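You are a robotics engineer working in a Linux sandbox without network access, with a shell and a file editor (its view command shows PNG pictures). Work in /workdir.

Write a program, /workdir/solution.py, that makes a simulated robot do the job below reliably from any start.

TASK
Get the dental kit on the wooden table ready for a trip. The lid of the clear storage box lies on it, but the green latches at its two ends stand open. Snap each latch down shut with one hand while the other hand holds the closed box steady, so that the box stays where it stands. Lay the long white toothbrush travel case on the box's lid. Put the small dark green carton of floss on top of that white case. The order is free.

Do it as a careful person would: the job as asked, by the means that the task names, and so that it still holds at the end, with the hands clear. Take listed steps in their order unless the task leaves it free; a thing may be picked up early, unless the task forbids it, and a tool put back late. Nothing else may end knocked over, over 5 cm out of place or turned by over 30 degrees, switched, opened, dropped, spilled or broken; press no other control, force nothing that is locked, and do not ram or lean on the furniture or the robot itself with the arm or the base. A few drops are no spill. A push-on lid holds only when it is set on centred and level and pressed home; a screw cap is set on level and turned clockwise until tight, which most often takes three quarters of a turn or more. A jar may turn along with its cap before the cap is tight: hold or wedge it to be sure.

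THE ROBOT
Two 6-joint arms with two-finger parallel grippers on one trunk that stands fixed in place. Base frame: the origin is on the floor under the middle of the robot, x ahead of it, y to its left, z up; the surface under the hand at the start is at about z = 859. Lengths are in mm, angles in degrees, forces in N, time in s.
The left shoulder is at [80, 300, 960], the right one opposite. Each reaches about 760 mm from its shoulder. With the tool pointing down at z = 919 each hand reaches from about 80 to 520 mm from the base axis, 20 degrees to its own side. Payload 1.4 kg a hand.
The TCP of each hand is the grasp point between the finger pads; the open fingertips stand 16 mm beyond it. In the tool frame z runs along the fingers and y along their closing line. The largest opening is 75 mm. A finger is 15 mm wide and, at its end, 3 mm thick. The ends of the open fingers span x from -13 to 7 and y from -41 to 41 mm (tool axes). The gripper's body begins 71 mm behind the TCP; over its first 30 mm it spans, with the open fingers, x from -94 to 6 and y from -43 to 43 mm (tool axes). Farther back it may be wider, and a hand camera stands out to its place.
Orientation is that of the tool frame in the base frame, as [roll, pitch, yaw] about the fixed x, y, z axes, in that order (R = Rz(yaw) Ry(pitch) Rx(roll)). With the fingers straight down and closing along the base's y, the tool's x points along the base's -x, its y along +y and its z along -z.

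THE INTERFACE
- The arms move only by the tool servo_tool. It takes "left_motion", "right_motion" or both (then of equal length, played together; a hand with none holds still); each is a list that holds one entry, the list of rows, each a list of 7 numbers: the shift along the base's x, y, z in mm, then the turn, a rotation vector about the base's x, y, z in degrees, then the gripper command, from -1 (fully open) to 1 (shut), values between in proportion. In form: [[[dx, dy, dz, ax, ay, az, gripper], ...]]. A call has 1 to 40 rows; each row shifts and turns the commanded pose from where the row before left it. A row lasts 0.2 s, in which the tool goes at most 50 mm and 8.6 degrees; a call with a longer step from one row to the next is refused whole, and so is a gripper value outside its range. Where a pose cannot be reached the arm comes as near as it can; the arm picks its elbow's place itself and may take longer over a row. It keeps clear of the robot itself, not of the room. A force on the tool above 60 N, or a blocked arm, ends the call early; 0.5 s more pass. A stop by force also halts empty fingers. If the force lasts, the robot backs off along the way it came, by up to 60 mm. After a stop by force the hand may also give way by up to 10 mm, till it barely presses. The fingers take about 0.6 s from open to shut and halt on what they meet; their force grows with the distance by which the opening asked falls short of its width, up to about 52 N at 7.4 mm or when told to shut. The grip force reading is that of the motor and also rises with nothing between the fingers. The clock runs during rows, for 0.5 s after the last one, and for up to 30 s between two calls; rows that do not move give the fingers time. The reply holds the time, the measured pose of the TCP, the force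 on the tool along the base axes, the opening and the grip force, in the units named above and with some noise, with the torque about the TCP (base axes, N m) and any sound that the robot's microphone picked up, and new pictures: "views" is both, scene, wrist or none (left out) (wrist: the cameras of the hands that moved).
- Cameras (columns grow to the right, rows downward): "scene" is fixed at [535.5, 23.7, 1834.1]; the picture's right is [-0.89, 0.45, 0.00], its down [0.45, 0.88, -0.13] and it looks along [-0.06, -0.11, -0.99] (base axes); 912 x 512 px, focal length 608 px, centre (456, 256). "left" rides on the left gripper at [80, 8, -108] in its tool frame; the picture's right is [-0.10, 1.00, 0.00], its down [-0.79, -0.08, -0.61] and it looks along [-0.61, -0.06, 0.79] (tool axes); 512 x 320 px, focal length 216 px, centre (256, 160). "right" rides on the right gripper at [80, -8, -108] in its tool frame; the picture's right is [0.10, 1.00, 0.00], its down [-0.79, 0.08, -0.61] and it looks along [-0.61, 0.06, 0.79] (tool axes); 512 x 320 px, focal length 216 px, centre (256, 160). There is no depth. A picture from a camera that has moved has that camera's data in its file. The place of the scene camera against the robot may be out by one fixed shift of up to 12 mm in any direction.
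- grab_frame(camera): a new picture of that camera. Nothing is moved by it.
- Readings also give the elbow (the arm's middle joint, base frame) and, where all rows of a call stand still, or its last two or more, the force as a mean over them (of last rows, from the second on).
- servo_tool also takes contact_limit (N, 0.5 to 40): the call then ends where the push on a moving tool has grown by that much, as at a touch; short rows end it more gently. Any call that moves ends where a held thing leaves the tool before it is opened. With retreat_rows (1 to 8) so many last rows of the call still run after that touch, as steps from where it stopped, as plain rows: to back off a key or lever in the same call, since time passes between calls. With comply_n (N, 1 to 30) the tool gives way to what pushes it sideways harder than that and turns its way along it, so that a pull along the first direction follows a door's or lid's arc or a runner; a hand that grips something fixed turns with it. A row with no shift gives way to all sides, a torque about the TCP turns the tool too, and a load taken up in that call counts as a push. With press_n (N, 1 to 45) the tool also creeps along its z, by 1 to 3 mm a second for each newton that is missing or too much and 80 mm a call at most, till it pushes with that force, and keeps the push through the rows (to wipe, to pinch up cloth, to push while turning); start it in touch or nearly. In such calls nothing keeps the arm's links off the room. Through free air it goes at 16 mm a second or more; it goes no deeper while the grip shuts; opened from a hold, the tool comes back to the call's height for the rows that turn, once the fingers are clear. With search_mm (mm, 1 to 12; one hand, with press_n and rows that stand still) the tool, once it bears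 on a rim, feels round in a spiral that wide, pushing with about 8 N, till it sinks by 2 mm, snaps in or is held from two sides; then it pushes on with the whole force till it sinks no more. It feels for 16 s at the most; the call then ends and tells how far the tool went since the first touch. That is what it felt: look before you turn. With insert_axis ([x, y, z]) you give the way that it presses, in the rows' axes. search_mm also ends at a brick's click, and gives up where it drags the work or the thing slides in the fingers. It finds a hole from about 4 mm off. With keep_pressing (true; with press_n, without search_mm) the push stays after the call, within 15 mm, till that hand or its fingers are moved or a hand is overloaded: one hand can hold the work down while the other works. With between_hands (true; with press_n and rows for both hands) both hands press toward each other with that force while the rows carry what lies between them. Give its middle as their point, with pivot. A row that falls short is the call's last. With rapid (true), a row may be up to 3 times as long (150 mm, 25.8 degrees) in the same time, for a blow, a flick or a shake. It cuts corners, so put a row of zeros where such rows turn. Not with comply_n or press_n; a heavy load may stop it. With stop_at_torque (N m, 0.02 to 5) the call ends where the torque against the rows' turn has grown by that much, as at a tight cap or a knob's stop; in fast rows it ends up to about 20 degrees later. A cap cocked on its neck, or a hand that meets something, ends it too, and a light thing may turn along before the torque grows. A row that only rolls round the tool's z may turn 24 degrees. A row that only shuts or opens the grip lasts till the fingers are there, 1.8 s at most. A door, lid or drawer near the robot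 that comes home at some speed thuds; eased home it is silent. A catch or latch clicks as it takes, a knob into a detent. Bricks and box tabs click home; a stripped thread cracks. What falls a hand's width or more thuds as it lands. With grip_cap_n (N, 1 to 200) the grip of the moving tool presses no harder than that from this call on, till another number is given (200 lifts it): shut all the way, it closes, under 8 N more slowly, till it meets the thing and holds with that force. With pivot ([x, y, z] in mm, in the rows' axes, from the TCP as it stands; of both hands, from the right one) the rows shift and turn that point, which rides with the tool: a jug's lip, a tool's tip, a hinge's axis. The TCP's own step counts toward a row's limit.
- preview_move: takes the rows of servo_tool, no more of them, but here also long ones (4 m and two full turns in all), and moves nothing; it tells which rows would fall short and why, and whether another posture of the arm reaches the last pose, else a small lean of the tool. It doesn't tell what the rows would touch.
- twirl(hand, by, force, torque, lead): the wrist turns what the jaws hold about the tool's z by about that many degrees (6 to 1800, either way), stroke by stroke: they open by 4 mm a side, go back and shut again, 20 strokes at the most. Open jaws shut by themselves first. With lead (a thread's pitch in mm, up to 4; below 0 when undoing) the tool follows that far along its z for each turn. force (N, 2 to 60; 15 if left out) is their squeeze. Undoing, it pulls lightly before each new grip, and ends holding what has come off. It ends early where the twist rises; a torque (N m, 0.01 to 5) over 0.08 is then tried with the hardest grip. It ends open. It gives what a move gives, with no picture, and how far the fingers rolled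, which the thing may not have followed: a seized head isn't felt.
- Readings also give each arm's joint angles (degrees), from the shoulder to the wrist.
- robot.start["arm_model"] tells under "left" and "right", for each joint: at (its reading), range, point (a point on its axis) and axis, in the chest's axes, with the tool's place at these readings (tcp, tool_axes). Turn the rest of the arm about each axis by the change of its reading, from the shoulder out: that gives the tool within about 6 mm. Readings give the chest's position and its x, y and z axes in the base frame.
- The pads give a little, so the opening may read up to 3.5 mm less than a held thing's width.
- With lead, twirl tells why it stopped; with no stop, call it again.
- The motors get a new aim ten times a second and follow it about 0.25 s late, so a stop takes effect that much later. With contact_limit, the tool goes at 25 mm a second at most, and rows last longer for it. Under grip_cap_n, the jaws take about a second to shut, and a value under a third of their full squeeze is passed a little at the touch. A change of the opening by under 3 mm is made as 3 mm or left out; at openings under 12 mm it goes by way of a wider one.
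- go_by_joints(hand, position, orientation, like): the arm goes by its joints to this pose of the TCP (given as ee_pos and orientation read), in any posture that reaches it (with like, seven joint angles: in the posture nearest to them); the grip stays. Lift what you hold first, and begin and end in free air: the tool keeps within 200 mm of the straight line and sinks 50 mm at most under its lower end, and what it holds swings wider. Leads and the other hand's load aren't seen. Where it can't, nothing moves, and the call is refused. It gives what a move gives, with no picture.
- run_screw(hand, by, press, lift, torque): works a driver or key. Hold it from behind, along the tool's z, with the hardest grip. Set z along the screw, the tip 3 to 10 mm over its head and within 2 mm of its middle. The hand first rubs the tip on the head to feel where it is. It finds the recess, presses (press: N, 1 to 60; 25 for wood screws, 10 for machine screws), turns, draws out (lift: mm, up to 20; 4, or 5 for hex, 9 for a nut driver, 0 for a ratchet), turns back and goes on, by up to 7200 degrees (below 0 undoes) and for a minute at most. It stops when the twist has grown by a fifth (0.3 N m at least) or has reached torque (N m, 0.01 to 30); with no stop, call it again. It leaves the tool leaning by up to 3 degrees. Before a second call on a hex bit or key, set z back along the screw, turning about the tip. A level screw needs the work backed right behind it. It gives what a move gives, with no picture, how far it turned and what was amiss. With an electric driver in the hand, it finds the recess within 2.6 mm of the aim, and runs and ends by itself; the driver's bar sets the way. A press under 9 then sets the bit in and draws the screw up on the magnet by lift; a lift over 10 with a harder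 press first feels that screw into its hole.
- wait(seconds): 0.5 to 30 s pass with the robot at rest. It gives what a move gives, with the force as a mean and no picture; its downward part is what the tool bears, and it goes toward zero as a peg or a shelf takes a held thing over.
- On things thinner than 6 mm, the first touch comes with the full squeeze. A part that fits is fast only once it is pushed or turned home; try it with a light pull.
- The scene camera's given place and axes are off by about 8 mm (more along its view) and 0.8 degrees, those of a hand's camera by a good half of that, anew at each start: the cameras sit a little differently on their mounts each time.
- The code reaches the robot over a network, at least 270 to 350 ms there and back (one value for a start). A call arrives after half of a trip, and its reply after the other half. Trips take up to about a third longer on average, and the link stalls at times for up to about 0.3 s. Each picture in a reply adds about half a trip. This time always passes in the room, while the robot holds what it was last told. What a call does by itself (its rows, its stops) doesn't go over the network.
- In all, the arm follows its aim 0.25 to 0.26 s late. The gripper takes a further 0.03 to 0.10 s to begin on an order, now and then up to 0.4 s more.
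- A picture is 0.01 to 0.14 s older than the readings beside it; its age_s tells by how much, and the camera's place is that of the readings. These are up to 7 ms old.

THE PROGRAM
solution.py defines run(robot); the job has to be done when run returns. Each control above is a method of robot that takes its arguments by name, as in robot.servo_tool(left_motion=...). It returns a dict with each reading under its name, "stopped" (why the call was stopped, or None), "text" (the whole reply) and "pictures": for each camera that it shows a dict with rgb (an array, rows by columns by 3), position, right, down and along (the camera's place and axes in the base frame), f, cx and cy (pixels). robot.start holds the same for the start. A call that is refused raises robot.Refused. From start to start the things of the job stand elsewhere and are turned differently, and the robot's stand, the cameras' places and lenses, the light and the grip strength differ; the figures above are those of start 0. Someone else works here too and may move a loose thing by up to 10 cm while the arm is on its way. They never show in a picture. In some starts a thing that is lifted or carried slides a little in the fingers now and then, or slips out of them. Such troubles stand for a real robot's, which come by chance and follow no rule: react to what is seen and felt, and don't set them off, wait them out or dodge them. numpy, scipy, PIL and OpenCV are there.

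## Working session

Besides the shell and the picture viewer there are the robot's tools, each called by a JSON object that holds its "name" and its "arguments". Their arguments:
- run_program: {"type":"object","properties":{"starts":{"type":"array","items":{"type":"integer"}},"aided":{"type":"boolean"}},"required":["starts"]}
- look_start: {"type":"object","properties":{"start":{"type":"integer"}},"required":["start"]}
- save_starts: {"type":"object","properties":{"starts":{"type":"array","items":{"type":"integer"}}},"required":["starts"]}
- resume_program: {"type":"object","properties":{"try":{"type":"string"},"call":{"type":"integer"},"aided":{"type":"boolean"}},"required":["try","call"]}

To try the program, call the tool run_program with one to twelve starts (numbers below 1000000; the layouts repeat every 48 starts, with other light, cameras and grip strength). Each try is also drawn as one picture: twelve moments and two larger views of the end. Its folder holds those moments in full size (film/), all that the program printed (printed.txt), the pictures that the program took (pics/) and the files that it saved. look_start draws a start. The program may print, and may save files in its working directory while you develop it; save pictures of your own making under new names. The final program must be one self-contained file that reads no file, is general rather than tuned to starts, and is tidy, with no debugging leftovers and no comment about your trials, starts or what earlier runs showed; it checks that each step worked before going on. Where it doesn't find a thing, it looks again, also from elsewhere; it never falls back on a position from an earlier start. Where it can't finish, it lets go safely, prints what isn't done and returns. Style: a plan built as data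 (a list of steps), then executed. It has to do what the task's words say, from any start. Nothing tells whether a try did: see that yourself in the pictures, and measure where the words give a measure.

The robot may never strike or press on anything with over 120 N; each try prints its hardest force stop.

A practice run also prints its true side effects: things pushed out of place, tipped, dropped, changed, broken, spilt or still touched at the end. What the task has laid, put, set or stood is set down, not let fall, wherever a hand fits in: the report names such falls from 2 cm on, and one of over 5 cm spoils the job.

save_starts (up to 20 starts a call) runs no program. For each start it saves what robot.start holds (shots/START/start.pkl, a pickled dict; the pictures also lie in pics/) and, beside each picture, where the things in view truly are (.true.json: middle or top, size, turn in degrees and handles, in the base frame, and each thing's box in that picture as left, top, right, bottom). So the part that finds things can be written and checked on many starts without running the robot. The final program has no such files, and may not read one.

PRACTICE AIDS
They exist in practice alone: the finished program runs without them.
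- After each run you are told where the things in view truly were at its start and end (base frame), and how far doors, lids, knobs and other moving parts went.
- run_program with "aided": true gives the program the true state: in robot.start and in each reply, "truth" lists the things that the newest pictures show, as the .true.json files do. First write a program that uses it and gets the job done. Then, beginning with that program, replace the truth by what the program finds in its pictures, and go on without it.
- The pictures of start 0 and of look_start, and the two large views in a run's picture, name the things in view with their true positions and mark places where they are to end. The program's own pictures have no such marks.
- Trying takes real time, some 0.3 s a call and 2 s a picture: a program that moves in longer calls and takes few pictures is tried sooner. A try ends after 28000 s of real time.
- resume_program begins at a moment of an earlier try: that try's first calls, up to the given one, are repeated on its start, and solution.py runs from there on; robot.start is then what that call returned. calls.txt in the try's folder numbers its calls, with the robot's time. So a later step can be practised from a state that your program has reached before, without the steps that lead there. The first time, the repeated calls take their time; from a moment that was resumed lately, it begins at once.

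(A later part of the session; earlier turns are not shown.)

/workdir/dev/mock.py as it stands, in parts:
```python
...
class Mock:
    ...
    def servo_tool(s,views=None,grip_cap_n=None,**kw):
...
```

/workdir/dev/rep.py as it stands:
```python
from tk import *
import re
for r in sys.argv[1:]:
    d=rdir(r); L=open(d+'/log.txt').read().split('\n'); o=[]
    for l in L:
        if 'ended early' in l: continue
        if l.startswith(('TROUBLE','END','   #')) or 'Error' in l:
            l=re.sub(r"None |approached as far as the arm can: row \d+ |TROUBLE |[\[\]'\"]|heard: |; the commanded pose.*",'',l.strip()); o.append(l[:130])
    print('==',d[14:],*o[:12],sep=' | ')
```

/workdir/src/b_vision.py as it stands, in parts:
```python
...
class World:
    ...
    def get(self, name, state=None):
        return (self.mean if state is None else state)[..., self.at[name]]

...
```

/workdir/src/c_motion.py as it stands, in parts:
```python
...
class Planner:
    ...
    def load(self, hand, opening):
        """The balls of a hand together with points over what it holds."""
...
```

```bash
cd /workdir; grep -n "" runs/063_start160/log.txt | sed -n '/put (.floss/,$p' | cut -c1-200 | head -60; cd dev; python3 rep.py 063:158 063:146 063:157 | cut -c1-200
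```

```text
78:put ('floss', 'case') #85 cpu 28
79:   plan ('left', 'floss', 'case', 0) 29 [-38.3   0.    0.   -0.    0.   -0.6   0.7]
80:   plan ('left', 'floss', 'case', 1) 30 [-45.1   0.    0.   -0.4   0.    2.5 -51.4]
81:   plan ('left', 'floss', 'case', 2) 178 [ 33.3  -6.3 -20.   -0.5   0.  -13.5 -34.5]
82:   plan ('left', 'floss', 'case', 3) 103 [ 26.   12.2  -4.6   3.2   0.   26.3 -25.1]
83:   fingers 62.3 62.1 0.1
84:   25 observe #89 left [['floss']] [0.9 0.2 1. ] bo 76/84/0 lo 100/90/1 ca 92/88/7 fl 93/72/0 fl 93/73/0 fl 64/65/0 fl!38/48/0 
85:   go left #90 err [-1.2  1.  -0.8] F [-3.6  0.3  0.8]
86:   26 observe #91 left [['floss']] [-0.3  0.4 -0.4] bo 94/59/0 lo 97/85/1 ca 92/83/6 fl 98/60/1 fl 100/60/0 fl 68/51/0 fl!32/35/0 
87:   go left #93 err [ 0.3 -0.6  0.4] F [-9.3 -1.1 -1.1]
88:   27 observe #94 left [['floss']] [-0.1 -0.3 -0.5] lo 100/82/0 fl 98/52/1 fl 98/52/1 fl!57/42/0 fl 66/28/2 
89:   #95 stopped in row 2 (left hand): the held thing left the tool; the commanded pose is now the measured one ['heard: crack', 'stopped in row 2 (left hand): the held thing left the tool; the comma
90:TROUBLE a move ended early (stopped in row 2 (left hand): the held thing left the tool; the commanded pose is now the measured one) #95
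91:make_safe () #95 cpu 39
92:release ('left', 'floss', 'table') #97 cpu 39
93:   fingers 62.5 62.3 0.1
94:   go left #99 err [-1.3 -0.9 -1.7] F [9.2 3.  0.9]
95:put ('floss', 'case') #100 cpu 39
96:search ('floss', 'case') #100 cpu 39
97:   28 observe #101 scene [{'floss', 'tester', 'box', 'lozenges', 'case'}]  bo 69/75/0 bo 62/72/0 lo 88/91/0 lo 77/91/0 fl 70/70/1 fl 70/69/0 ca 93/97/0 ca 93/97/0 te 96/75/0 te 96/76/0 
98:   plan ('left', 'floss', 'case', 0) 29 [-38.5   0.    0.   -0.1   0.    0.4   0.2]
99:   plan ('left', 'floss', 'case', 1) 30 [-45.2   0.    0.   -0.2   0.    0.9 -51.8]
100:   plan ('left', 'floss', 'case', 2) 136 [ 33.3  -6.8 -20.    0.    0.   -6.  -34.3]
101:   plan ('left', 'floss', 'case', 3) 100 [ 29.7   9.9  -6.9   3.7   0.  -16.1 -26.7]
102:   29 observe #104 left [['floss']] [ 0.3 -0.1  0.2] bo 84/84/0 lo 98/88/0 ca 90/89/4 fl 62/57/0 fl 62/57/0 fl 62/57/0 fl 62/57/0 fl 62/57/0 fl 62/57/0 fl!36/50/0 fl!38/47/0 
103:   go left #105 err [-1.3 -0.2 -0.7] F [-4.1 -1.2 -0.7]
104:   30 observe #106 left [['floss']] [0.1 0.4 0.1] bo 82/57/0 lo 100/85/0 ca 92/83/6 fl 66/47/0 fl 66/47/0 fl 66/47/0 fl 66/47/0 fl 66/47/0 fl 68/48/0 fl!46/40/0 fl!38/36/0 
105:   go left #107 err [-0.7  0.1 -0.7] F [-6.5 -0.1  0.3]
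106:   31 observe #108 left [['floss']] [-0.5 -0.4 -0.6] bo!56/13/2 bo!56/13/2 bo!56/13/2 bo!56/13/2 lo 100/79/0 fl 73/40/0 fl 73/41/0 fl!38/33/0 fl!54/28/1 
107:   fingers 40.4 40.5 0.0
108:   fingers 50.3 50.4 0.0
109:   fingers 38.5 38.4 0.1
110:   fingers 50.3 50.4 0.2
111:   width 50.4 0.2 #112
112:TROUBLE the floss is not squarely between the fingers #112
113:make_safe () #112 cpu 51
114:release ('left', 'floss', 'table') #113 cpu 51
115:   fingers 72.4 72.5 0.1
116:   go left #115 err [-0.8  0.2 -0.6] F [3.2 1.  0. ]
117:put ('floss', 'case') #116 cpu 51
118:search ('floss', 'case') #116 cpu 51
119:   32 observe #117 scene [{'floss', 'tester', 'box', 'lozenges', 'case'}]  bo 59/74/0 bo 62/73/0 lo 88/91/0 lo 77/91/0 fl 70/70/0 fl 68/70/0 ca 93/97/0 ca 93/97/0 te 95/75/0 te 95/75/0 
120:   plan ('left', 'floss', 'case', 0) 29 [-38.5   0.    0.   -0.1   0.    0.3   0.5]
121:   plan ('left', 'floss', 'case', 1) 30 [-45.2   0.    0.   -0.3   0.    0.9 -51.8]
122:   plan ('left', 'floss', 'case', 2) 118 [ 33.4  -5.5 -20.   -1.1   0.   -7.1 -33.2]
123:   plan ('left', 'floss', 'case', 3) 101 [ 32.7  10.3  -6.6   4.2   0.   20.6 -21.1]
124:   33 observe #120 left [['floss']] [ 0.9 -0.3  0.7] bo 93/83/0 lo 98/89/0 ca 90/89/3 fl 62/57/0 fl 62/57/0 fl 62/57/0 fl 62/57/0 fl 62/57/0 fl 61/57/0 fl!38/50/0 fl!38/47/0 
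125:   go left #121 err [0.2 0.1 0.5] F [-4.8 -0.9  0.6]
126:   34 observe #122 left [['floss']] [0.1 0.5 0.1] bo 76/62/0 lo 100/86/1 ca 92/83/5 fl 68/46/0 fl 68/46/0 fl 68/46/0 fl 68/46/0 fl 68/46/0 fl 68/46/0 fl!48/39/0 fl!38/35/0 
127:   go left #124 err [ 0.6 -0.1  1.2] F [-2.8  0.4  0.7]
128:   35 observe #125 left [['floss']] [ 0.2 -0.  -0.3] bo!53/23/0 bo!53/23/0 bo!47/23/0 bo!47/23/0 lo 100/86/0 fl 75/42/0 fl 75/42/0 fl!39/34/0 fl!54/29/2 
129:   fingers 40.4 40.5 0.1
130:   fingers 50.3 50.4 0.2
131:   fingers 38.5 38.4 0.0
132:   fingers 50.3 50.4 0.1
133:   width 50.4 0.1 #129
134:TROUBLE the floss is not squarely between the fingers #129
135:make_safe () #129 cpu 65
136:release ('left', 'floss', 'table') #130 cpu 65
137:   fingers 72.4 72.5 0.1
== | 063_start158 | #34 click | #55 click | the case is not seen where it was #71 | #112 stopped in row 4 (left hand): the held thing left the tool | the floss is not seen where it was #124 | END #158
== | 063_start146 | #31 click | #51 click | the case does not stay in one place #69 | END #122 cpu 58
== | 063_start157 | #35 click | #57 click | END #116 cpu 51
```

```bash
cd /workdir/dev; cat > t93.py <<'EOF'
import sys,pickle,glob,numpy as np
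# all pinch calls
for run in sys.argv[1:]:
  for d in sorted(glob.glob('/workdir/runs/%s_start*'%run)):
    try: D,MV,st=pickle.load(open(d+'/dbg.pkl','rb'))
    except Exception as e: continue
    last={'left':-1,'right':-1}; out=[]; prev=None
    for n,kw,r in MV:
        for h in('left','right'):
            m=kw.get(h+'_motion')
            if m:
                g=m[0][-1][-1]; ask=(1-g)*37.5
                if g!=last[h] and 12<ask<46 and g>last[h] and prev[h+'_gripper_width']-ask<25 and 'grip_cap_n' not in kw:
                    nx=[x for x in MV if n<x[0]<=n+3]
                    out.append('#%d %.1f ask %.1f -> %.1f %.1fN'%(n,prev[h+'_gripper_width'],ask,r[h+'_gripper_width'],r[h+'_grasp_force'])+' ['+' '.join('%.1f/%.1f'%(x[2][h+'_gripper_width'],x[2][h+'_grasp_force']) for x in nx)+']')
                last[h]=g
        prev=r
    print(d[-12:],*out[:4],sep='\n   ' if len(out)>1 else ' ')
EOF
python3 t93.py 058 059 063
```

```text
058_start105
058_start120 #94 64.0 ask 42.1 -> 43.5 8.6N [43.5/7.7 43.5/7.6 43.5/7.8]
058_start126
058_start128 #88 47.3 ask 26.4 -> 28.3 11.5N [28.3/10.9 28.3/11.3 28.3/11.2]
058_start129 #93 48.2 ask 26.3 -> 28.1 9.2N [28.1/8.9 28.1/9.2 28.1/8.9]
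058_start130 #92 47.6 ask 26.7 -> 28.3 13.8N [28.3/13.4 28.3/13.8 28.3/13.8]
058_start153
/058_start80 #92 47.5 ask 26.6 -> 28.0 8.5N [28.0/9.3 28.0/8.8 28.0/9.0]
059_start126 #114 47.6 ask 26.7 -> 28.0 6.8N [28.0/7.3 28.0/7.6 28.0/6.8]
059_start131
059_start144 #92 49.0 ask 27.1 -> 28.8 14.4N [28.8/14.1 28.8/14.6 28.8/14.5]
059_start145 #125 48.3 ask 27.4 -> 28.6 6.3N [28.6/6.9 28.6/6.7 28.6/6.7]
059_start146
   #92 48.3 ask 27.4 -> 27.3 1.7N [27.3/1.6 27.3/1.3 27.3/1.9]
   #144 48.3 ask 26.4 -> 26.9 3.7N [35.7/0.0 26.2/8.1 26.2/7.5]
   #146 35.7 ask 24.8 -> 26.2 8.1N [26.2/7.5 26.2/8.1 26.2/8.0]
059_start147 #101 47.3 ask 26.4 -> 28.0 7.4N [28.0/8.1 28.0/7.9 28.0/7.3]
059_start148 #88 47.6 ask 25.7 -> 27.8 19.1N [27.8/19.0 27.8/19.3 27.8/19.3]
059_start149 #106 48.6 ask 27.7 -> 28.3 5.1N [28.3/4.8 28.3/5.3 28.3/5.0]
059_start151 #91 48.4 ask 26.5 -> 27.8 10.0N [27.8/9.6 27.8/9.5 27.8/9.4]
059_start152 #91 47.7 ask 25.8 -> 27.4 8.1N [27.4/8.8 27.4/8.1 27.2/8.3]
063_start131 #92 48.3 ask 27.4 -> 28.9 8.9N [28.9/8.9 28.9/8.6 28.9/8.5]
063_start145 #92 48.6 ask 26.7 -> 28.4 9.2N [28.4/9.4 28.4/8.7 28.4/9.0]
063_start146 #106 47.9 ask 27.0 -> 28.7 10.3N [28.7/10.1 28.7/9.8 28.7/9.7]
063_start154 #92 48.0 ask 27.1 -> 28.5 15.1N [28.5/14.9 28.5/15.2 28.5/14.8]
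063_start155 #102 62.3 ask 40.4 -> 42.5 10.6N [42.5/11.0 42.5/10.7 42.5/11.0]
063_start156 #95 47.5 ask 26.6 -> 28.3 9.0N [28.3/9.3 28.3/9.1 28.3/8.9]
063_start157 #100 64.9 ask 43.0 -> 44.6 10.8N [44.6/10.2 44.6/10.1 44.6/10.1]
063_start158
   #110 48.2 ask 27.3 -> 28.9 8.4N [28.9/8.5 27.2/0.0 27.2/0.0]
   #142 49.2 ask 27.3 -> 28.9 8.2N [28.9/9.0 28.9/8.2 28.9/7.9]
063_start159 #100 47.6 ask 26.7 -> 27.5 6.0N [27.5/6.2 27.5/6.2 27.5/5.7]
063_start160
   #95 62.1 ask 40.2 -> 40.5 0.0N [40.5/0.1 40.5/0.2 62.3/0.1]
   #109 62.3 ask 40.4 -> 40.5 0.0N [50.4/0.0 38.4/0.1 50.4/0.2]
   #111 50.4 ask 38.5 -> 38.4 0.1N [50.4/0.2 50.4/0.0 72.5/0.1]
   #126 62.3 ask 40.4 -> 40.5 0.1N [50.4/0.2 38.4/0.0 50.4/0.1]
063_start161 #99 47.8 ask 26.9 -> 28.6 10.4N [28.6/9.8 28.6/9.7 28.6/10.0]
063_start162 #90 48.3 ask 26.4 -> 28.1 10.9N [28.1/10.4 28.3/10.9 28.3/10.9]
```

```bash
cd /workdir/dev; cat > t94.py <<'EOF'
import sys,pickle,glob,numpy as np
np.set_printoptions(precision=1,suppress=True)
sys.path.insert(0,'/workdir')
for run in sys.argv[1:]:
  for d in sorted(glob.glob('/workdir/runs/%s_start*'%run)):
    try: D,MV,st=pickle.load(open(d+'/dbg.pkl','rb'))
    except Exception as e: continue
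    last={'left':-1,'right':-1}; out=[]; prev=None
    for n,kw,r in MV:
        for h in('left','right'):
            m=kw.get(h+'_motion')
            if m:
                g=m[0][-1][-1]; ask=(1-g)*37.5
                if g!=last[h] and 12<ask<46 and g>last[h] and prev[h+'_gripper_width']-ask<25 and 'grip_cap_n' not in kw and not out:
                    dd=[x for x in D if x['shot'][1]['call']<n][-1]
                    t=dd['truth'].get('mint floss pack')
                    mean=dd['after'][0]
                    # index of floss: table1 scene8 latches2 box9 loz9 floss9
                    size=mean[11+18+6:11+27]
                    ts=np.sort(t['size']); w=ts[np.argmin(abs(ts-ask))]
                    out.append('#%d ask %.1f under(true) %.1f -> %.1f %.1fN  believed %s true %s'%(n,ask,w-ask,r[h+'_gripper_width'],r[h+'_grasp_force'],size,np.array(t['size'])))
                last[h]=g
        prev=r
    print(d[-12:],*out)
EOF
python3 t94.py 058 059 063
```

```text
058_start105
058_start120 #94 ask 42.1 under(true) 2.9 -> 43.5 8.6N  believed [28.7 44.1 19. ] true [45. 29. 19.]
058_start126
058_start128 #88 ask 26.4 under(true) 2.6 -> 28.3 11.5N  believed [27.9 43.7 19.3] true [44. 29. 20.]
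058_start129 #93 ask 26.3 under(true) 2.7 -> 28.1 9.2N  believed [28.  42.7 18.7] true [44. 29. 19.]
058_start130 #92 ask 26.7 under(true) 2.3 -> 28.3 13.8N  believed [27.9 43.1 18.9] true [44. 29. 19.]
058_start153
/058_start80 #92 ask 26.6 under(true) 2.4 -> 28.0 8.5N  believed [28.  44.  19.3] true [44. 29. 20.]
059_start126 #114 ask 26.7 under(true) 2.3 -> 28.0 6.8N  believed [27.9 43.4 18.5] true [44. 29. 19.]
059_start131
059_start144 #92 ask 27.1 under(true) 2.9 -> 28.8 14.4N  believed [28.8 44.2 19.3] true [45. 30. 19.]
059_start145 #125 ask 27.4 under(true) 2.6 -> 28.6 6.3N  believed [28.6 44.3 18.6] true [45. 30. 19.]
059_start146 #92 ask 27.4 under(true) 2.6 -> 27.3 1.7N  believed [28.5 44.2 18.6] true [46. 30. 19.]
059_start147 #101 ask 26.4 under(true) 2.6 -> 28.0 7.4N  believed [27.6 43.1 18.5] true [44. 29. 19.]
059_start148 #88 ask 25.7 under(true) 3.3 -> 27.8 19.1N  believed [27.7 43.5 18.9] true [44. 29. 19.]
059_start149 #106 ask 27.7 under(true) 1.3 -> 28.3 5.1N  believed [29.  43.2 19. ] true [44. 29. 19.]
059_start151 #91 ask 26.5 under(true) 2.5 -> 27.8 10.0N  believed [28.4 42.9 19.2] true [44. 29. 20.]
059_start152 #91 ask 25.8 under(true) 2.2 -> 27.4 8.1N  believed [27.2 41.7 18.8] true [43. 28. 19.]
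063_start131 #92 ask 27.4 under(true) 1.6 -> 28.9 8.9N  believed [28.5 43.3 18.8] true [45. 29. 19.]
063_start145 #92 ask 26.7 under(true) 3.3 -> 28.4 9.2N  believed [28.6 44.3 18.8] true [45. 30. 19.]
063_start146 #106 ask 27.0 under(true) 3.0 -> 28.7 10.3N  believed [28.6 44.1 18.8] true [46. 30. 19.]
063_start154 #92 ask 27.1 under(true) 1.9 -> 28.5 15.1N  believed [28.4 43.7 19. ] true [44. 29. 20.]
063_start155 #102 ask 40.4 under(true) 2.6 -> 42.5 10.6N  believed [27.5 42.2 18.9] true [43. 28. 20.]
063_start156 #95 ask 26.6 under(true) 2.4 -> 28.3 9.0N  believed [27.9 43.3 19.2] true [44. 29. 20.]
063_start157 #100 ask 43.0 under(true) 2.0 -> 44.6 10.8N  believed [28.2 44.9 19.2] true [45. 30. 19.]
063_start158 #110 ask 27.3 under(true) 1.7 -> 28.9 8.4N  believed [28.8 44.  19.3] true [45. 29. 19.]
063_start159 #100 ask 26.7 under(true) 2.3 -> 27.5 6.0N  believed [28.  43.6 18.5] true [44. 29. 19.]
063_start160 #95 ask 40.2 under(true) 2.8 -> 40.5 0.0N  believed [27.6 42.3 19.1] true [43. 28. 19.]
063_start161 #99 ask 26.9 under(true) 2.1 -> 28.6 10.4N  believed [28.4 44.4 19.1] true [45. 29. 20.]
063_start162 #90 ask 26.4 under(true) 2.6 -> 28.1 10.9N  believed [27.9 43.1 18.9] true [44. 29. 19.]
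```

```bash
cd /workdir/runs; ls | awk -F_ '{a[$1]=a[$1]" "$2$3} END{for(k in a) print k, a[k]}' | sort | tail -32 | sed 's/start//g' | cut -c1-150; ls 062*; for d in 05* 06*; do if [ -s $d/printed.txt ] && [ ! -f $d/dbg.pkl ]; then echo == $d; head -c 700 $d/printed.txt; fi; done
```

```text
032  57 73 75 76
033  57 59 61 75 76
034  100 101 102 103 104 105 106 107 96 97 98 99
035  105
036  105
037  105
038  105
039  102 105 108 109 110 111 112 113 114 116 57 99
040  115 117 118 119 120 121 122 123 80 81 82 83
041  80
042  80
043  80
044  80
045  120
046  120
047  120
048  120
049  120
050  120
051  120
052  120
053  120
054  120
055  102 105 115 120 57 80
056  102 105 124 125 126 127 150 153
057  105
058  105 120 126 128 129 130 153 80
059  126 131 144 145 146 147 148 149 151 152
060  146
061  146
062  144
063  131 145 146 154 155 156 157 158 159 160 161 162
calls.txt
film
film.png
o.pkl
pics
printed.txt
solution.py
== 050_start120

 8 4
29.0/9/3.4 29.0/10/3.4 28.3/11/3.5 27.9/12/3.7 27.9/10/3.5 28.1/7/3.4 27.9/10/3.2 27.7/12/3.2 27.9/8/3.2 28.1/6/3.5 27.9/9/3.4 27.9/10/3.6 27.7/12/3.4 27.9/8/3.3 27.9/11/3.3 27.7/10/3.2 25.2/6/3.6 CRACK
== 053_start120
1:51.0/8,7 3:50.4/16,16 1:50.6/10,10 2:50.6/6,7 1:50.6/10,9 1:50.6/6,7 2:50.6/9,10 1:50.6/7,7 2:50.6/9,10 1:50.6/10,9 2:50.6/10,10 1:50.6/6,7 1:50.6/9,10 2:50.6/10,10 2:50.4/16,16 1:50.6/7,6 1:50.6/10,10 1:50.6/7,6 1:50.6/10,9 1:50.6/9,10 2:50.6/10,10 1:50.6/10,10 1:50.6/7,7 2:50.8/5,5 3:50.4/16,16 2:50.4/10,10 2:50.4/10,9 1:50.6/7,7 1:50.6/10,9 2:50.6/6,6 1:50.6/6,6 1:50.4/8,8 2:50.2/10,9 2:50.4/10,10 2:50.4/10,10 2:50.6/7,6 1:50.4/9,9 2:50.4/9,9 2:50.6/15,15 1:50.6/9,9 2:50.6/9,8 2:50.6/9,10 2:50.6/9,9 1:50.6/10,10 2:50.6/10,9 1:50.8/7,6 1:50.8/6,6 2:50.6/9,9 1:50.6/9,9 2:50.6/10,10 == 054_start120
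1:29.4/6,6 3:27.7/6,7 2:27.7/8,7 2:28.6/5,4 2:27.9/7,7 4:23.9/0,0 4:25.0/0,0 4:23.9/0,0 4:23.9/0,0 4:23.1/0,0 4:23.9/0,0 4:23.9/0,0 4:23.1/0,0 2:28.1/6,6 2:27.9/8,8 4:23.9/0,0 4:22.9/0,0 4:23.9/0,0 4:22.9/0,0 4:22.9/0,0 4:25.0/0,0 4:23.9/0,0 4:23.9/0,0 4:25.0/0,0 4:25.0/0,0 4:24.8/0,0 4:23.7/0,0 4:23.7/0,0 4:22.9/0,0 4:24.8/0,0 4:23.9/0,0 4:22.9/0,0 4:23.9/0,0 4:25.0/0,0 4:23.9/0,0 4:25.0/0,0 4:22.9/0,0 4:23.9/0,0 4:23.9/0,0 1:27.9/6,6 2:28.1/6,6 2:28.1/5,5 3:26.9/10,10 4:22.9/0,0 4:25.0/0,0 4:23.9/0,0 4:23.9/0,0 4:25.0/0,0 4:22.9/0,0 4:25.0/0,0 == 057_start105
44 ['l'] ([518.0, 34.0, 892.0], -123.0) 
45 ['l'] ([518.0, 34.0, 892.0], -123.0) 
46 ['l'] ([518.0, 35.0, 892.0], -123.0) 
47 ['r'] ([518.0, 35.0, 892.0], -123.0) 
48 ['r'] ([518.0, 35.0, 892.0], -123.0) 
49 ['r'] ([518.0, 35.0, 892.0], -123.0) 
50 ['r'] ([518.0, 35.0, 892.0], -123.0) 
51 ['r', 'l'] ([517.0, 35.0, 891.0], -123.0) 
52 ['r', 'l'] ([516.0, 35.0, 892.0], -123.0) 
53 ['r', 'l'] ([516.0, 36.0, 892.0], -123.0) 
54 ['r'] ([516.0, 36.0, 892.0], -123.0) 
55 ['r'] ([516.0, 36.0, 892.0], -123.0) 
56 ['l'] ([516.0, 36.0, 892.0], -123.0) 
57 ['l'] ([516.0, 36.0, 892.0], -123.0) 
58 ['r', 'g'] ([516.0, 36.0, 892.0], -123.0) 
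59 ['r'] ([503.0, 35.0, 892.0], -128.0) 
60 ['r'] ([503.0, 35.0, == 060_start146
6 28.4>29.0/4 28.0>28.3/0SC 28.4>28.3/0 28.4>28.3/0 28.4>28.3/0 28.4>28.3/0
10 28.2>28.3/0 28.2>28.3/0 28.2>28.3/0 28.2>28.3/0 28.2>28.3/0 28.2>28.3/0
21 28.4>28.3/0 28.4>28.3/0 28.4>28.3/0 28.4>28.3/0 28.4>28.3/0 28.4>28.3/0
6 27.3>27.3/0 27.3>27.3/0 27.3>27.3/0 27.3>27.3/0 27.3>27.3/0 27.3>27.3/0
10 27.5>27.3/0 27.5>27.3/0 27.5>27.3/0 27.5>27.3/0 27.5>27.3/0 27.5>27.3/0
21 27.4>27.3/0 27.4>27.3/0 27.4>27.3/0 27.4>27.3/0 27.4>27.3/0 27.4>27.3/0
== 061_start146
26.4>26.9/10 26.0>26.9/11 26.0>26.9/7 26.0>26.2/3SC
== 062_start144
48.9
```

```bash
cd /workdir/runs; grep -l crack */log.txt | while read f; do echo == $f; grep -m1 -B2 -A1 crack $f | cut -c1-170; done | head -70
```

```text
== 022_start73/log.txt
   go left #99 err [ 0.3  0.2 -0.8] F [-3.4  1.2  0.1]
   32 observe #100 left [['floss']] [ 0.2 -0.6  0.1] fi 97/92/0 bo 84/89/1 lo 100/81/0 fl 66/76/0 fl 66/76/0 fl 66/76/0 fl 66/76/0 fl 66/76/0 fl 66/76/0 
   #101 None ['heard: crack']
   width 40.0 #101
== 040_start120/log.txt
   go left #97 err [-0.2 -0.6 -0.8] F [-1.2 -0.7 -3.3]
   29 observe #98 left [['floss']] [ 0.3 -0.   0.7] bo!43/57/5 bo 64/41/1 bo!45/56/5 bo!34/58/3 bo!45/56/5 lo 91/62/0 fl 91/63/5 fl 89/64/1 
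   #99 None ['heard: crack']
   fingers 0 26.0 4.2
== 040_start80/log.txt
   go left #86 err [-1.   0.1 -1.1] F [-5.9 -0.7  0.7]
   27 observe #87 left [['floss']] [1.  0.1 1.1] fl 100/49/0 fl 100/49/0 
   #88 None ['heard: crack']
   fingers 0 38.0 5.8
== 056_start126/log.txt
   fingers 28.4 28.7 1.9
   fingers 33.1 32.5 0.1
   #96 stopped in row 4 (left hand): the held thing left the tool; the commanded pose is now the measured one ['heard: crack', 'stopped in row 4 (left hand): the held thi
TROUBLE a move ended early (stopped in row 4 (left hand): the held thing left the tool; the commanded pose is now the measured one) #96
== 063_start160/log.txt
   go left #93 err [ 0.3 -0.6  0.4] F [-9.3 -1.1 -1.1]
   27 observe #94 left [['floss']] [-0.1 -0.3 -0.5] lo 100/82/0 fl 98/52/1 fl 98/52/1 fl!57/42/0 fl 66/28/2 
   #95 stopped in row 2 (left hand): the held thing left the tool; the commanded pose is now the measured one ['heard: crack', 'stopped in row 2 (left hand): the held thi
TROUBLE a move ended early (stopped in row 2 (left hand): the held thing left the tool; the commanded pose is now the measured one) #95
```

```bash
cd /workdir/runs; for d in 041* 042* 043* 044* 045* 046* 047* 048* 049* 050* 051* 052*; do echo "== $d $(wc -l < $d/solution.py)"; grep -n "for .* in" $d/solution.py | tail -2 | cut -c1-160; head -c 420 $d/printed.txt; echo; done; cat 061*/solution.py
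```

```text
== 041_start80 1421
1413:        b.shoot('scene'); t=R[0]['truth']; t=t.get('things',t) if isinstance(t,dict) else t; return np.array([[*x['centre'],x['yaw']] for x in t if x['name
1418:    for k in range(6):
ask 0.0 cap 4 -> 41.2 F 5.0 dt 4.1 CRACK
t: 219.0
left_ee_pos: [504.9, 298.3, 886.4]
left_orientation: [-178.1, 33.5, -109.1]
left_force: [-1.9, -0.5, 1.6]
left_mean force: [-0.62, -0.02, 0.61]
left_torque: [0.0, -0.03, 0.03]
left_gripper_width: 41.2
left_grasp_force: 5.0
left_joint angles: [7.0, 33.7, 0.0, 83.2, 53.0, 122.2, 74.5]
left_elbow: [225.0, 279.9, 1179.9]
right_ee_pos: [258.7, -401.7, 1030.1]
right_orienta
== 042_start80 1421
1413:        b.shoot('scene'); t=R[0]['truth']; t=t.get('things',t) if isinstance(t,dict) else t; return np.array([[*x['centre'],x['yaw']] for x in t if x['name
1419:    for d in np.arange(-1.5,8,0.4):
ask 45.4 cap 200 -> 45.8 F 0.0 dt 1.8 
ask 45.0 cap 200 -> 45.0 F 0.9 dt 1.8 
ask 44.6 cap 200 -> 45.0 F 0.2 dt 1.7 
ask 44.2 cap 200 -> 44.4 F 2.1 dt 1.8 
ask 43.8 cap 200 -> 44.2 F 4.0 dt 1.8 
ask 43.4 cap 200 -> 44.0 F 5.0 dt 1.9 
ask 43.0 cap 200 -> 43.9 F 5.2 dt 1.9 
ask 42.6 cap 200 -> 43.0 F 10.1 dt 2.0 
ask 42.2 cap 200 -> 43.2 F 7.5 dt 1.6 
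ask 41.8 cap 200 -> 42.5 F 10.3 dt 2.1 
ask 41.4 cap 200 -> 42.8 F 7
== 043_start80 1425
1419:    for d in (1,2,2,3,3,4,4):
1423:    for c in (1,1,2,2,2,3,3,3,4,4,4,4,4,4):
Traceback (most recent call last):
  File "solution.py", line 1420, in run
    if go(W-d,4): return
       ~~^^^^^^^
  File "solution.py", line 1416, in go
    t=R[0]['t']; b.fingers(h,w,c); cr='crack' i
== 044_start80 1427
1421:    for d in (1,1,2,2,3,3,4,4):
1425:    for c in (1,1,2,2,2,3,3,3,4,4,4,4,4,4):
42.9/4>42.8 F1.3 dt3.3 STOP; 0.0/4>39.2 F9.1 dt1.6 CRACK; 
== 045_start120 1426
1421:    for w in (W+15,W+10,W+5): go(w,4)
1423:    for d in np.arange(-1.2,8,0.6):
43.5/4>42.2 F0.0; 38.5/4>38.2 F0.1; 33.5/4>32.1 F0.2; 
33.5/200>32.1 F0.1; 29.7/200>29.6 F3.2; 28.0/200>29.2 F8.2; 
33.5/200>33.2 F0.2; 29.1/200>29.6 F4.0; 28.0/200>29.2 F8.0; 
33.5/200>33.2 F0.0; 28.5/200>29.2 F7.2; 28.0/200>29.4 F6.8; 
33.5/200>33.4 F0.1; 27.9/200>27.7 F0.0 CRACK STOP; 
== 046_start120 1425
1421:    for c,n in ((1,14),(2,14),(3,10),(4,14)):
1423:        for k in range(n):

cap 1
30.4 F0.9 t3.3; 29.6 F2.8 t3.4; 29.8 F1.6 t3.2; 29.4 F3.3 t3.3; 29.2 F4.9 t3.2; 30.2 F0.5 t2.8; 26.2 F3.6 t3.8 CRACK; 
== 047_start120 13
8:    for name,step,k in (('plain5.5',5.5,{}),('cap200 5.5',5.5,dict(grip_cap_n=200)),('plain3.2',3.2,{}),('plain2',2,{}),('plain1',1,{}),('plain20',20,{})):
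10:        for i in range(40 if step>3 else 10):
plain5.5 35.1>30.0/0>30.0 35.1>30.0/0>30.0 35.1>30.0/0>30.0 35.1>30.0/0>30.0 35.1>30.0/0>30.0 35.1>30.0/0>30.0 35.1>30.0/0>30.0 35.1>30.0/0>30.0 35.1>30.0/0>30.0 35.1>30.0/0>30.0 35.1>30.0/0>30.0 35.1>30.0/0>30.0 35.1>30.0/0>30.0 35.1>30.0/0>30.0 35.1>30.0/0>30.0 35.1>30.0/0>30.0 35.1>30.0/0>30.0 35.1>30.0/0>30.0 35.1>30.0/0>30.0 35.1>30.0/0>30.0 35.1>30.0/0>30.0 35.1>30.0/0>30.0 35.1>30.0/0>30.0 35.1>30.0/0>30.0 35.
== 048_start120 10
5:    for ask,step,n in ((28.5,3.1,50),(28.0,3.1,30),(28.5,5.5,30),(28,5.5,30)):
7:        for i in range(n):

 28.5 3.1
29.4/6 29.4/6 29.4/6 29.4/6 29.4/6 29.4/6 29.4/6 29.4/6 29.4/6 29.4/6 29.4/6 29.6/5 29.6/6 29.6/6 29.6/6 29.6/6 29.6/6 29.6/7 29.8/6 29.8/6 29.8/7 29.8/6 29.8/6 29.8/6 29.8/5 29.8/6 29.8/6 29.8/6 29.8/6 29.8/6 29.8/6 29.8/6 29.8/6 29.8/6 29.8/6 29.8/6 29.8/6 29.8/6 29.8/6 29.8/6 29.8/6 29.8/6 29.8/6 29.8/6 29.8/6 29.8/6 29.8/6 29.8/6 29.8/6 29.8/6 
 28.0 3.1
27.9/2S 28.1/1 28.1/1 28.3/0 28.3/0 28.3/0 28.3/
== 049_start120 14
10:    for n,step in ((1,6),(2,6),(4,6),(1,3.3),(4,3.3)):
12:        for d in np.arange(0.5,4.6,0.25):
51.6

rows 1 step 6
0.50:51.7/1,2 0.75:51.2/4,4 1.00:51.0/6,6 1.25:51.0/6,6 1.50:51.0/6,6 1.75:51.0/5,7 2.00:50.8/10,10 2.25:50.8/12,12 2.50:50.8/12,12 2.75:50.8/12,12 3.00:50.8/12,12 3.25:50.6/17,17 3.50:50.6/18,18 3.75:50.6/18,18 4.00:50.6/24,24 4.25:50.6/24,24 4.50:50.6/24,24 
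rows 2 step 6
0.50:51.2/3,4 0.75:50.6/14,14 1.00:51.2/2,3 1.25:51.0/5,5 1.50:51.0/5,5 1.75:51.0/6,5 2.00:50.8/7,8 2.25:50.6/11,11 2.50:50.6
== 050_start120 10
5:    for cap,rows,n in ((8,4,40),(8,1,30),(7,1,30),(4,1,30)):
7:        for i in range(n):

 8 4
29.0/9/3.4 29.0/10/3.4 28.3/11/3.5 27.9/12/3.7 27.9/10/3.5 28.1/7/3.4 27.9/10/3.2 27.7/12/3.2 27.9/8/3.2 28.1/6/3.5 27.9/9/3.4 27.9/10/3.6 27.7/12/3.4 27.9/8/3.3 27.9/11/3.3 27.7/10/3.2 25.2/6/3.6 CRACK

== 051_start120 15
10:    for i in range(330):

== 052_start120 13
9:    for i in range(260):

def run(robot):
    W=[robot.start['left_gripper_width']]
    def go(w,rows=4):
        w=W[0]-round(W[0]-w)+0.1
        r=robot.servo_tool(left_motion=[[[0]*6+[1-w/37.5]]*rows]); W[0]=r['left_gripper_width']
        return '%.1f>%.1f/%.0f%s%s'%(w,W[0],r['left_grasp_force'],'S'*bool(r['stopped']),'C'*('crack' in r['text']))
    for ask,n in ((26.4,14),(25.4,8),(24.4,4),(23.4,4)):
        o=[]
        for _ in range(n):
            go(48); o.append(go(ask))
            if 'C' in o[-1]: print(*o); return
        print(*o)
```

```bash
cd /workdir/runs; cat 062*/solution.py; cat ../dev/t92.py; cat 051*/solution.py | head -20; ls 051* 052*
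```

```text
import numpy as np, pickle
def run(robot):
    rng=np.random.default_rng(0); s=[1]; out=[]; T=[0]
    def raw(w,n=1,move=0,**k):
        s[0]*=-1 if move else 1
        r=robot.servo_tool(right_motion=[[[0,0,move*s[0]/n,0,0,0,1-w/37.5]]*n],**k); dt=r['t']-T[0]; T[0]=r['t']
        return w,r['right_gripper_width'],r['right_grasp_force'],round(dt,1),r['stopped']
    W=raw(0,4,grip_cap_n=5)[1]+0.4; print(W); raw(66,grip_cap_n=200)
    for i in range(500):
        d=rng.uniform(0.2,3.2); step=rng.choice([6,20])+rng.uniform(0,1); n=int(rng.choice([1,4])); move=float(rng.choice([0,0.3]))
        a=raw(W-d+step,1); r=raw(W-d,n,move)
        out.append((d,step,n,move,a,r))
    pickle.dump((W,out),open('o.pkl','wb'))
import pickle,glob,numpy as np,cv2
W,o=pickle.load(open(sorted(glob.glob('/workdir/runs/*/o.pkl'))[-1],'rb'))
im=np.full((520,1000,3),255,np.uint8)
def P(x,y): return int(40+x*290),int(480-(y+.5)*110)
for v in np.arange(0,3.5,.5):
    cv2.line(im,P(v,-.5),P(v,3.7),(220,)*3); cv2.line(im,P(0,v),P(3.3,v),(220,)*3); cv2.putText(im,str(v),P(v-.04,-.7),0,.45,(0,0,0)); cv2.putText(im,str(v),P(-.12,v),0,.45,(0,0,0))
rng=np.random.default_rng(0)
for d,step,n,mv,a,r in o:
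    aim=a[1]-round(a[1]-r[0]); F=r[2]
    c=(0,0,255) if F>40 and r[4] else (255,0,255) if F>40 else (0,160,0) if F<3.5 else (255,0,0) if F<8.5 else (0,160,220) if F<12.5 else (0,0,0) if F<17.5 else (130,130,130)
    cv2.circle(im,P(d,W-aim+rng.uniform(-.04,.04)),3,c,-1)
cv2.imwrite('/workdir/dev/z.png',im)
print('open err',np.round(np.percentile([a[1]-a[0] for *_,a,r in o],[0,5,25,50,75,95,100]),2))
for lo,hi in((0,3.5),(3.5,8.5),(8.5,12.5),(12.5,17.5),(17.5,30),(30,99)):
    L=[x for x in o if lo<=x[5][2]<hi and x[2]==1 and x[3]==0]; print(lo,hi,'reading',sorted({x[5][1] for x in L}),'dt',np.percentile([x[5][3] for x in L],[0,50,100]))
import numpy as np, pickle
def run(robot):
    s=[1]; rng=np.random.default_rng(1); L=[]
    def raw(w,n=1,move=0,**k):
        if move: s[0]*=-1
        r=robot.servo_tool(right_motion=[[[0,0,move*s[0],0,0,0,1-w/37.5]]*n],**k)
        return w,r['right_gripper_width'],r['right_grasp_force'],r['t'],r['stopped']
    W=raw(0,4,grip_cap_n=20)[1]+0.6
    raw(70,grip_cap_n=200)
    for i in range(330):
        kind=i%3; d=rng.uniform(0,4)
        a=raw(W+rng.uniform(12,22)); b=raw(W-d,(1,1,4)[kind],(0.3,0,0)[kind]); c=raw(W-d,3,0.1)
        L.append((kind,a,b,c))
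        if 8<c[2]<25: W=0.7*W+0.3*(c[1]+0.5)
    pickle.dump(L,open('g.pkl','wb'))
051_start120:
calls.txt
film
film.png
g.pkl
pics
printed.txt
solution.py

052_start120:
calls.txt
film
film.png
g.pkl
pics
printed.txt
solution.py
```

```bash
cd /workdir/dev; cat > t95.py <<'EOF'
import pickle,glob,numpy as np
W,o=pickle.load(open('/workdir/runs/062_start144/o.pkl','rb'))
print(W)
rows=sorted(o,key=lambda x:x[0])
for d,step,n,mv,a,r in rows:
    if 0.35<d<1.35:
        ch=a[1]-r[0]
        print('%.2f ch%.2f n%d m%d >%.1f F%.0f t%.1f%s'%(d,ch,n,mv>0,r[1],r[2],r[3],' S' if r[4] else ''),end=' | ')
print({str(r[4])[:90] for *_,r in o})
EOF
python3 t95.py
```

```text
48.9
0.36 ch5.96 n4 m0 >48.8 F2 t1.9 | 0.36 ch6.96 n4 m0 >48.8 F2 t1.8 | 0.37 ch5.67 n1 m1 >48.8 F2 t1.3 | 0.38 ch20.68 n4 m0 >48.8 F3 t1.9 | 0.38 ch20.48 n4 m0 >49.0 F0 t1.9 | 0.38 ch19.98 n4 m0 >48.8 F2 t6.5 | 0.40 ch20.70 n1 m1 >48.8 F2 t1.3 | 0.41 ch20.71 n4 m0 >48.8 F3 t1.9 | 0.42 ch20.52 n4 m1 >48.8 F4 t2.0 | 0.42 ch20.72 n1 m0 >48.8 F2 t1.3 | 0.42 ch6.52 n4 m1 >48.5 F13 t2.1 | 0.42 ch6.72 n1 m0 >48.8 F3 t1.3 | 0.43 ch20.53 n1 m0 >48.5 F12 t1.6 | 0.43 ch21.03 n4 m0 >48.8 F2 t6.5 | 0.44 ch19.74 n4 m1 >48.8 F2 t2.0 | 0.45 ch20.35 n4 m1 >49.0 F0 t6.6 | 0.45 ch20.75 n1 m1 >48.8 F2 t1.3 | 0.45 ch20.75 n4 m0 >48.8 F2 t1.9 | 0.46 ch20.76 n4 m0 >48.8 F2 t1.9 | 0.46 ch20.06 n4 m1 >49.0 F2 t6.6 | 0.47 ch21.07 n1 m1 >48.8 F2 t1.3 | 0.47 ch6.37 n1 m1 >49.0 F1 t5.9 | 0.48 ch20.38 n1 m1 >49.0 F0 t5.9 | 0.51 ch7.11 n4 m1 >48.8 F2 t6.4 | 0.53 ch6.43 n1 m0 >48.5 F13 t1.5 | 0.53 ch20.13 n4 m1 >48.8 F1 t1.9 | 0.54 ch20.14 n4 m1 >48.0 F49 t2.1 | 0.55 ch20.85 n4 m0 >48.8 F3 t2.0 | 0.57 ch6.17 n4 m1 >48.0 F49 t2.1 | 0.57 ch6.17 n4 m0 >48.0 F49 t1.9 S | 0.58 ch20.48 n1 m1 >48.0 F49 t1.3 | 0.58 ch5.88 n4 m1 >48.0 F49 t2.0 | 0.58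 ch20.18 n1 m0 >48.0 F49 t1.5 | 0.59 ch6.89 n1 m0 >48.8 F2 t1.2 | 0.60 ch6.90 n4 m0 >48.8 F3 t1.9 | 0.61 ch6.91 n4 m1 >48.0 F49 t1.4 S | 0.61 ch6.51 n1 m1 >48.0 F49 t1.4 S | 0.61 ch19.91 n1 m1 >48.8 F3 t1.3 | 0.62 ch6.92 n4 m1 >48.8 F2 t1.9 | 0.62 ch7.22 n4 m0 >48.0 F49 t1.7 | 0.63 ch20.73 n4 m0 >48.8 F4 t2.1 | 0.63 ch19.93 n4 m0 >48.8 F2 t1.8 | 0.65 ch20.55 n1 m1 >48.5 F5 t1.3 | 0.65 ch20.25 n1 m1 >48.0 F49 t1.6 S | 0.66 ch19.96 n1 m0 >48.0 F50 t1.6 S | 0.66 ch6.96 n1 m0 >48.8 F2 t1.4 | 0.66 ch19.96 n4 m1 >48.0 F49 t1.6 S | 0.67 ch20.97 n4 m1 >48.0 F50 t1.7 S | 0.69 ch6.29 n4 m0 >48.0 F50 t1.5 S | 0.70 ch5.80 n4 m0 >48.8 F4 t2.0 | 0.71 ch7.01 n1 m1 >48.8 F3 t1.3 | 0.72 ch7.02 n4 m0 >48.0 F50 t1.5 S | 0.72 ch20.32 n4 m0 >48.0 F50 t1.5 S | 0.72 ch6.32 n4 m1 >48.0 F50 t1.6 S | 0.73 ch7.03 n1 m0 >48.0 F49 t1.5 S | 0.73 ch20.63 n1 m1 >48.5 F5 t1.3 | 0.73 ch20.03 n1 m0 >48.0 F50 t1.5 S | 0.74 ch20.84 n1 m1 >48.8 F4 t1.2 | 0.75 ch7.05 n4 m0 >48.0 F50 t1.5 S | 0.75 ch20.65 n1 m1 >48.5 F4 t1.3 | 0.75 ch20.85 n4 m1 >48.5 F4 t2.0 | 0.77 ch19.87 n4 m1 >48.8 F4 t1.9 | 0.78 ch20.08 n4 m1 >48.0 F49 t1.5 S | 0.78 ch7.08 n4 m1 >48.0 F50 t1.5 S | 0.78 ch20.38 n1 m1 >48.0 F50 t1.5 S | 0.78 ch20.88 n4 m0 >48.8 F3 t1.9 | 0.79 ch20.39 n4 m1 >48.0 F50 t1.5 S | 0.79 ch6.89 n4 m0 >48.8 F3 t2.3 | 0.79 ch7.09 n4 m0 >48.0 F49 t1.6 S | 0.80 ch20.10 n4 m1 >48.0 F50 t1.4 S | 0.81 ch20.11 n1 m1 >48.0 F50 t1.5 S | 0.82 ch20.92 n4 m0 >48.8 F4 t2.0 | 0.84 ch6.94 n1 m0 >48.5 F4 t1.1 | 0.85 ch5.75 n1 m1 >48.5 F5 t1.3 | 0.85 ch20.15 n4 m0 >48.0 F49 t1.5 S | 0.87 ch20.47 n4 m1 >48.5 F5 t1.9 | 0.87 ch21.47 n1 m1 >48.0 F49 t1.8 S | 0.88 ch20.18 n4 m0 >48.0 F50 t1.7 S | 0.88 ch20.48 n1 m0 >48.0 F50 t1.8 S | 0.89 ch20.49 n1 m0 >48.0 F49 t1.5 S | 0.89 ch6.19 n4 m1 >48.0 F49 t1.4 S | 0.89 ch7.19 n1 m1 >48.0 F50 t1.1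 | 0.89 ch6.49 n4 m0 >48.5 F6 t1.9 | 0.91 ch20.21 n4 m1 >48.0 F49 t1.9 S | 0.91 ch7.21 n1 m0 >48.0 F49 t1.6 S | 0.92 ch7.52 n1 m0 >48.0 F50 t1.1 | 0.93 ch6.53 n1 m1 >48.5 F5 t1.3 | 0.93 ch19.53 n4 m1 >48.5 F6 t1.9 | 0.93 ch6.53 n1 m1 >48.0 F49 t1.4 S | 0.94 ch20.84 n1 m1 >48.5 F5 t1.2 | 0.94 ch6.54 n4 m0 >48.0 F50 t1.6 S | 0.97 ch20.27 n1 m0 >48.0 F50 t1.6 S | 0.97 ch6.27 n1 m1 >48.0 F50 t1.6 S | 0.98 ch7.08 n1 m0 >48.0 F50 t1.3 | 0.99 ch5.59 n1 m1 >48.5 F6 t1.3 | 0.99 ch20.29 n4 m1 >48.0 F50 t1.7 S | 0.99 ch5.89 n4 m1 >48.8 F4 t1.8 | 1.00 ch19.60 n1 m1 >48.5 F6 t1.3 | 1.01 ch6.61 n4 m0 >48.5 F5 t1.8 | 1.01 ch21.11 n1 m1 >48.0 F50 t1.4 | 1.01 ch20.61 n4 m1 >48.5 F6 t1.9 | 1.02 ch19.62 n4 m1 >48.5 F6 t1.9 | 1.02 ch20.62 n4 m1 >48.5 F6 t1.9 | 1.02 ch20.32 n4 m1 >48.0 F50 t2.1 S | 1.04 ch6.64 n1 m0 >48.5 F5 t1.4 | 1.04 ch6.34 n4 m1 >48.0 F50 t2.2 S | 1.06 ch6.36 n4 m0 >48.0 F51 t2.0 S | 1.06 ch20.36 n4 m0 >48.0 F51 t2.5 S | 1.06 ch21.16 n4 m1 >48.0 F50 t1.9 S | 1.07 ch6.37 n4 m0 >48.0 F50 t1.8 S | 1.07 ch6.37 n1 m1 >48.0 F51 t2.1 | 1.08 ch21.38 n1 m1 >48.0 F50 t1.9 S | 1.08 ch20.68 n4 m1 >48.5 F6 t2.0 | 1.09 ch20.39 n4 m1 >48.0 F50 t2.2 S | 1.10 ch20.40 n1 m0 >48.5 F6 t1.2 | 1.12 ch20.42 n4 m0 >48.5 F6 t1.9 | 1.13 ch19.73 n4 m1 >48.5 F5 t1.9 | 1.13 ch7.23 n1 m0 >48.2 F20 t1.1 | 1.15 ch20.45 n1 m1 >48.5 F6 t2.0 | 1.15 ch6.45 n4 m0 >48.0 F52 t2.5 | 1.16 ch20.26 n1 m1 >48.5 F6 t1.9 | 1.16 ch6.76 n4 m1 >48.5 F6 t1.9 | 1.16 ch21.26 n1 m1 >48.5 F6 t2.1 | 1.17 ch19.77 n1 m1 >48.5 F5 t1.3 | 1.17 ch6.47 n1 m0 >48.5 F6 t1.7 | 1.18 ch20.48 n1 m1 >48.5 F6 t1.3 | 1.19 ch20.29 n4 m0 >48.5 F6 t2.1 | 1.20 ch21.10 n4 m1 >48.5 F6 t2.2 | 1.20 ch20.10 n4 m1 >48.5 F6 t1.8 | 1.20 ch20.80 n1 m1 >48.5 F5 t1.3 | 1.21 ch6.51 n4 m0 >48.5 F6 t2.2 | 1.21 ch6.81 n1 m1 >48.5 F5 t1.1 | 1.22 ch20.82 n1 m1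 >48.5 F6 t1.3 | 1.23 ch20.83 n4 m0 >48.5 F6 t1.9 | 1.24 ch6.84 n4 m1 >48.5 F5 t1.9 | 1.24 ch6.54 n4 m1 >48.5 F6 t1.9 | 1.24 ch20.84 n4 m1 >48.5 F6 t1.8 | 1.25 ch6.35 n1 m0 >48.2 F20 t1.0 | 1.27 ch20.87 n4 m1 >48.5 F6 t1.9 | 1.27 ch20.87 n4 m1 >48.5 F7 t1.9 | 1.27 ch20.17 n4 m1 >48.5 F6 t2.2 | 1.27 ch20.87 n1 m0 >48.5 F6 t1.4 | 1.28 ch6.58 n4 m1 >48.5 F7 t1.9 | 1.29 ch6.89 n1 m1 >48.5 F6 t1.1 | 1.30 ch5.60 n1 m1 >48.5 F7 t1.1 | 1.30 ch7.40 n4 m0 >48.5 F6 t2.1 | 1.30 ch6.60 n1 m1 >48.5 F7 t1.3 | 1.31 ch19.61 n4 m0 >48.5 F6 t2.2 | 1.31 ch19.61 n1 m1 >48.5 F7 t1.3 | 1.32 ch19.92 n4 m0 >48.5 F6 t2.4 | 1.32 ch6.42 n4 m0 >48.5 F6 t1.7 | 1.33 ch20.93 n4 m1 >48.5 F6 t1.8 | 1.34 ch6.94 n1 m1 >48.5 F6 t1.3 | 1.34 ch20.24 n4 m0 >48.5 F6 t2.1 | {'stopped in row 4 (right hand): the held thing left the tool; the commanded pose is now the', 'stopped in row 2 (right hand): the held thing left the tool; the commanded pose is now the', 'stopped in row 3 (right hand): the held thing left the tool; the commanded pose is now the', 'None', 'stopped in row 1 (right hand): the held thing left the tool; the commanded pose is now the'}
```

```bash
cd /workdir/dev; cat > t96.py <<'EOF'
import pickle,numpy as np
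L=pickle.load(open('/workdir/runs/051_start120/g.pkl','rb'))
print('late anomalies',[(round(b[2]),round(c[2])) for k,a,b,c in L if b[2]<8 and c[2]>b[2]+3], 'of',sum(2<b[2]<6 for k,a,b,c in L))
W,o=pickle.load(open('/workdir/runs/062_start144/o.pkl','rb'))
for lo in np.arange(0,1,.1):
    s=[r[2]>9 for d,st,n,mv,a,r in o if .3<d<1.3 and lo<=(a[1]-r[0])%1<lo+.1]
    s2=[b[2]>35 for k,a,b,c in L if lo<=(a[1]-b[0])%1<lo+.1]
    print(round(lo,1),sum(s),len(s),'|',sum(s2),len(s2))
EOF
python3 t96.py
cat > /workdir/solution.py <<'EOF'
import numpy as np, pickle
def run(robot):
    rng=np.random.default_rng(0); S=[robot.start['left_gripper_width'],0,'']; W0=S[0]; B=W0-19.8; L=[]
    def go(w):
        r=robot.servo_tool(left_motion=[[[0]*6+[1-w/37.5]]*4]); S[:]=r['left_gripper_width'],r['left_grasp_force'],'S'*bool(r['stopped'])+'C'*('crack' in r['text'])
        L[-1].append((w,*S))
    for i in range(90):
        L.append([]); width=B+rng.normal()*0.5
        go(S[0]-round(S[0]-width)+0.28)
        while S[1]<3.5 and S[0]>width-5 and not S[2]:
            for c in (5,-5.72): go(S[0]+c)
        if 'C' in S[2]: break
        go(W0+rng.uniform(-2,2))
    pickle.dump(L,open('p.pkl','wb'))
    print(len(L),'stops',sum(any(x[3] for x in l) for l in L))
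EOF
cat > t97.py <<'EOF'
import pickle,glob,numpy as np,sys
f=sorted(glob.glob('/workdir/runs/*/p.pkl'))[-int(sys.argv[1]) if sys.argv[1:] else -1]; L=pickle.load(open(f,'rb')); print(f)
print(' '.join('%d:%.1f/%.0f'%(len(l)//2,l[-2][1],l[-2][2]) for l in L if len(l)>1))
for l in L:
    if any(x[3] or x[2]>9 for x in l): print(' '.join('%.2f>%.1f/%.1f%s'%x for x in l))
EOF
```

```text
late anomalies [] of 47
0.0 9 13 | 0 40
0.1 11 16 | 6 42
0.2 9 12 | 7 40
0.3 13 18 | 3 26
0.4 6 13 | 5 23
0.5 6 17 | 2 28
0.6 0 13 | 1 28
0.7 0 14 | 0 27
0.8 1 21 | 0 33
0.9 4 18 | 0 43
```

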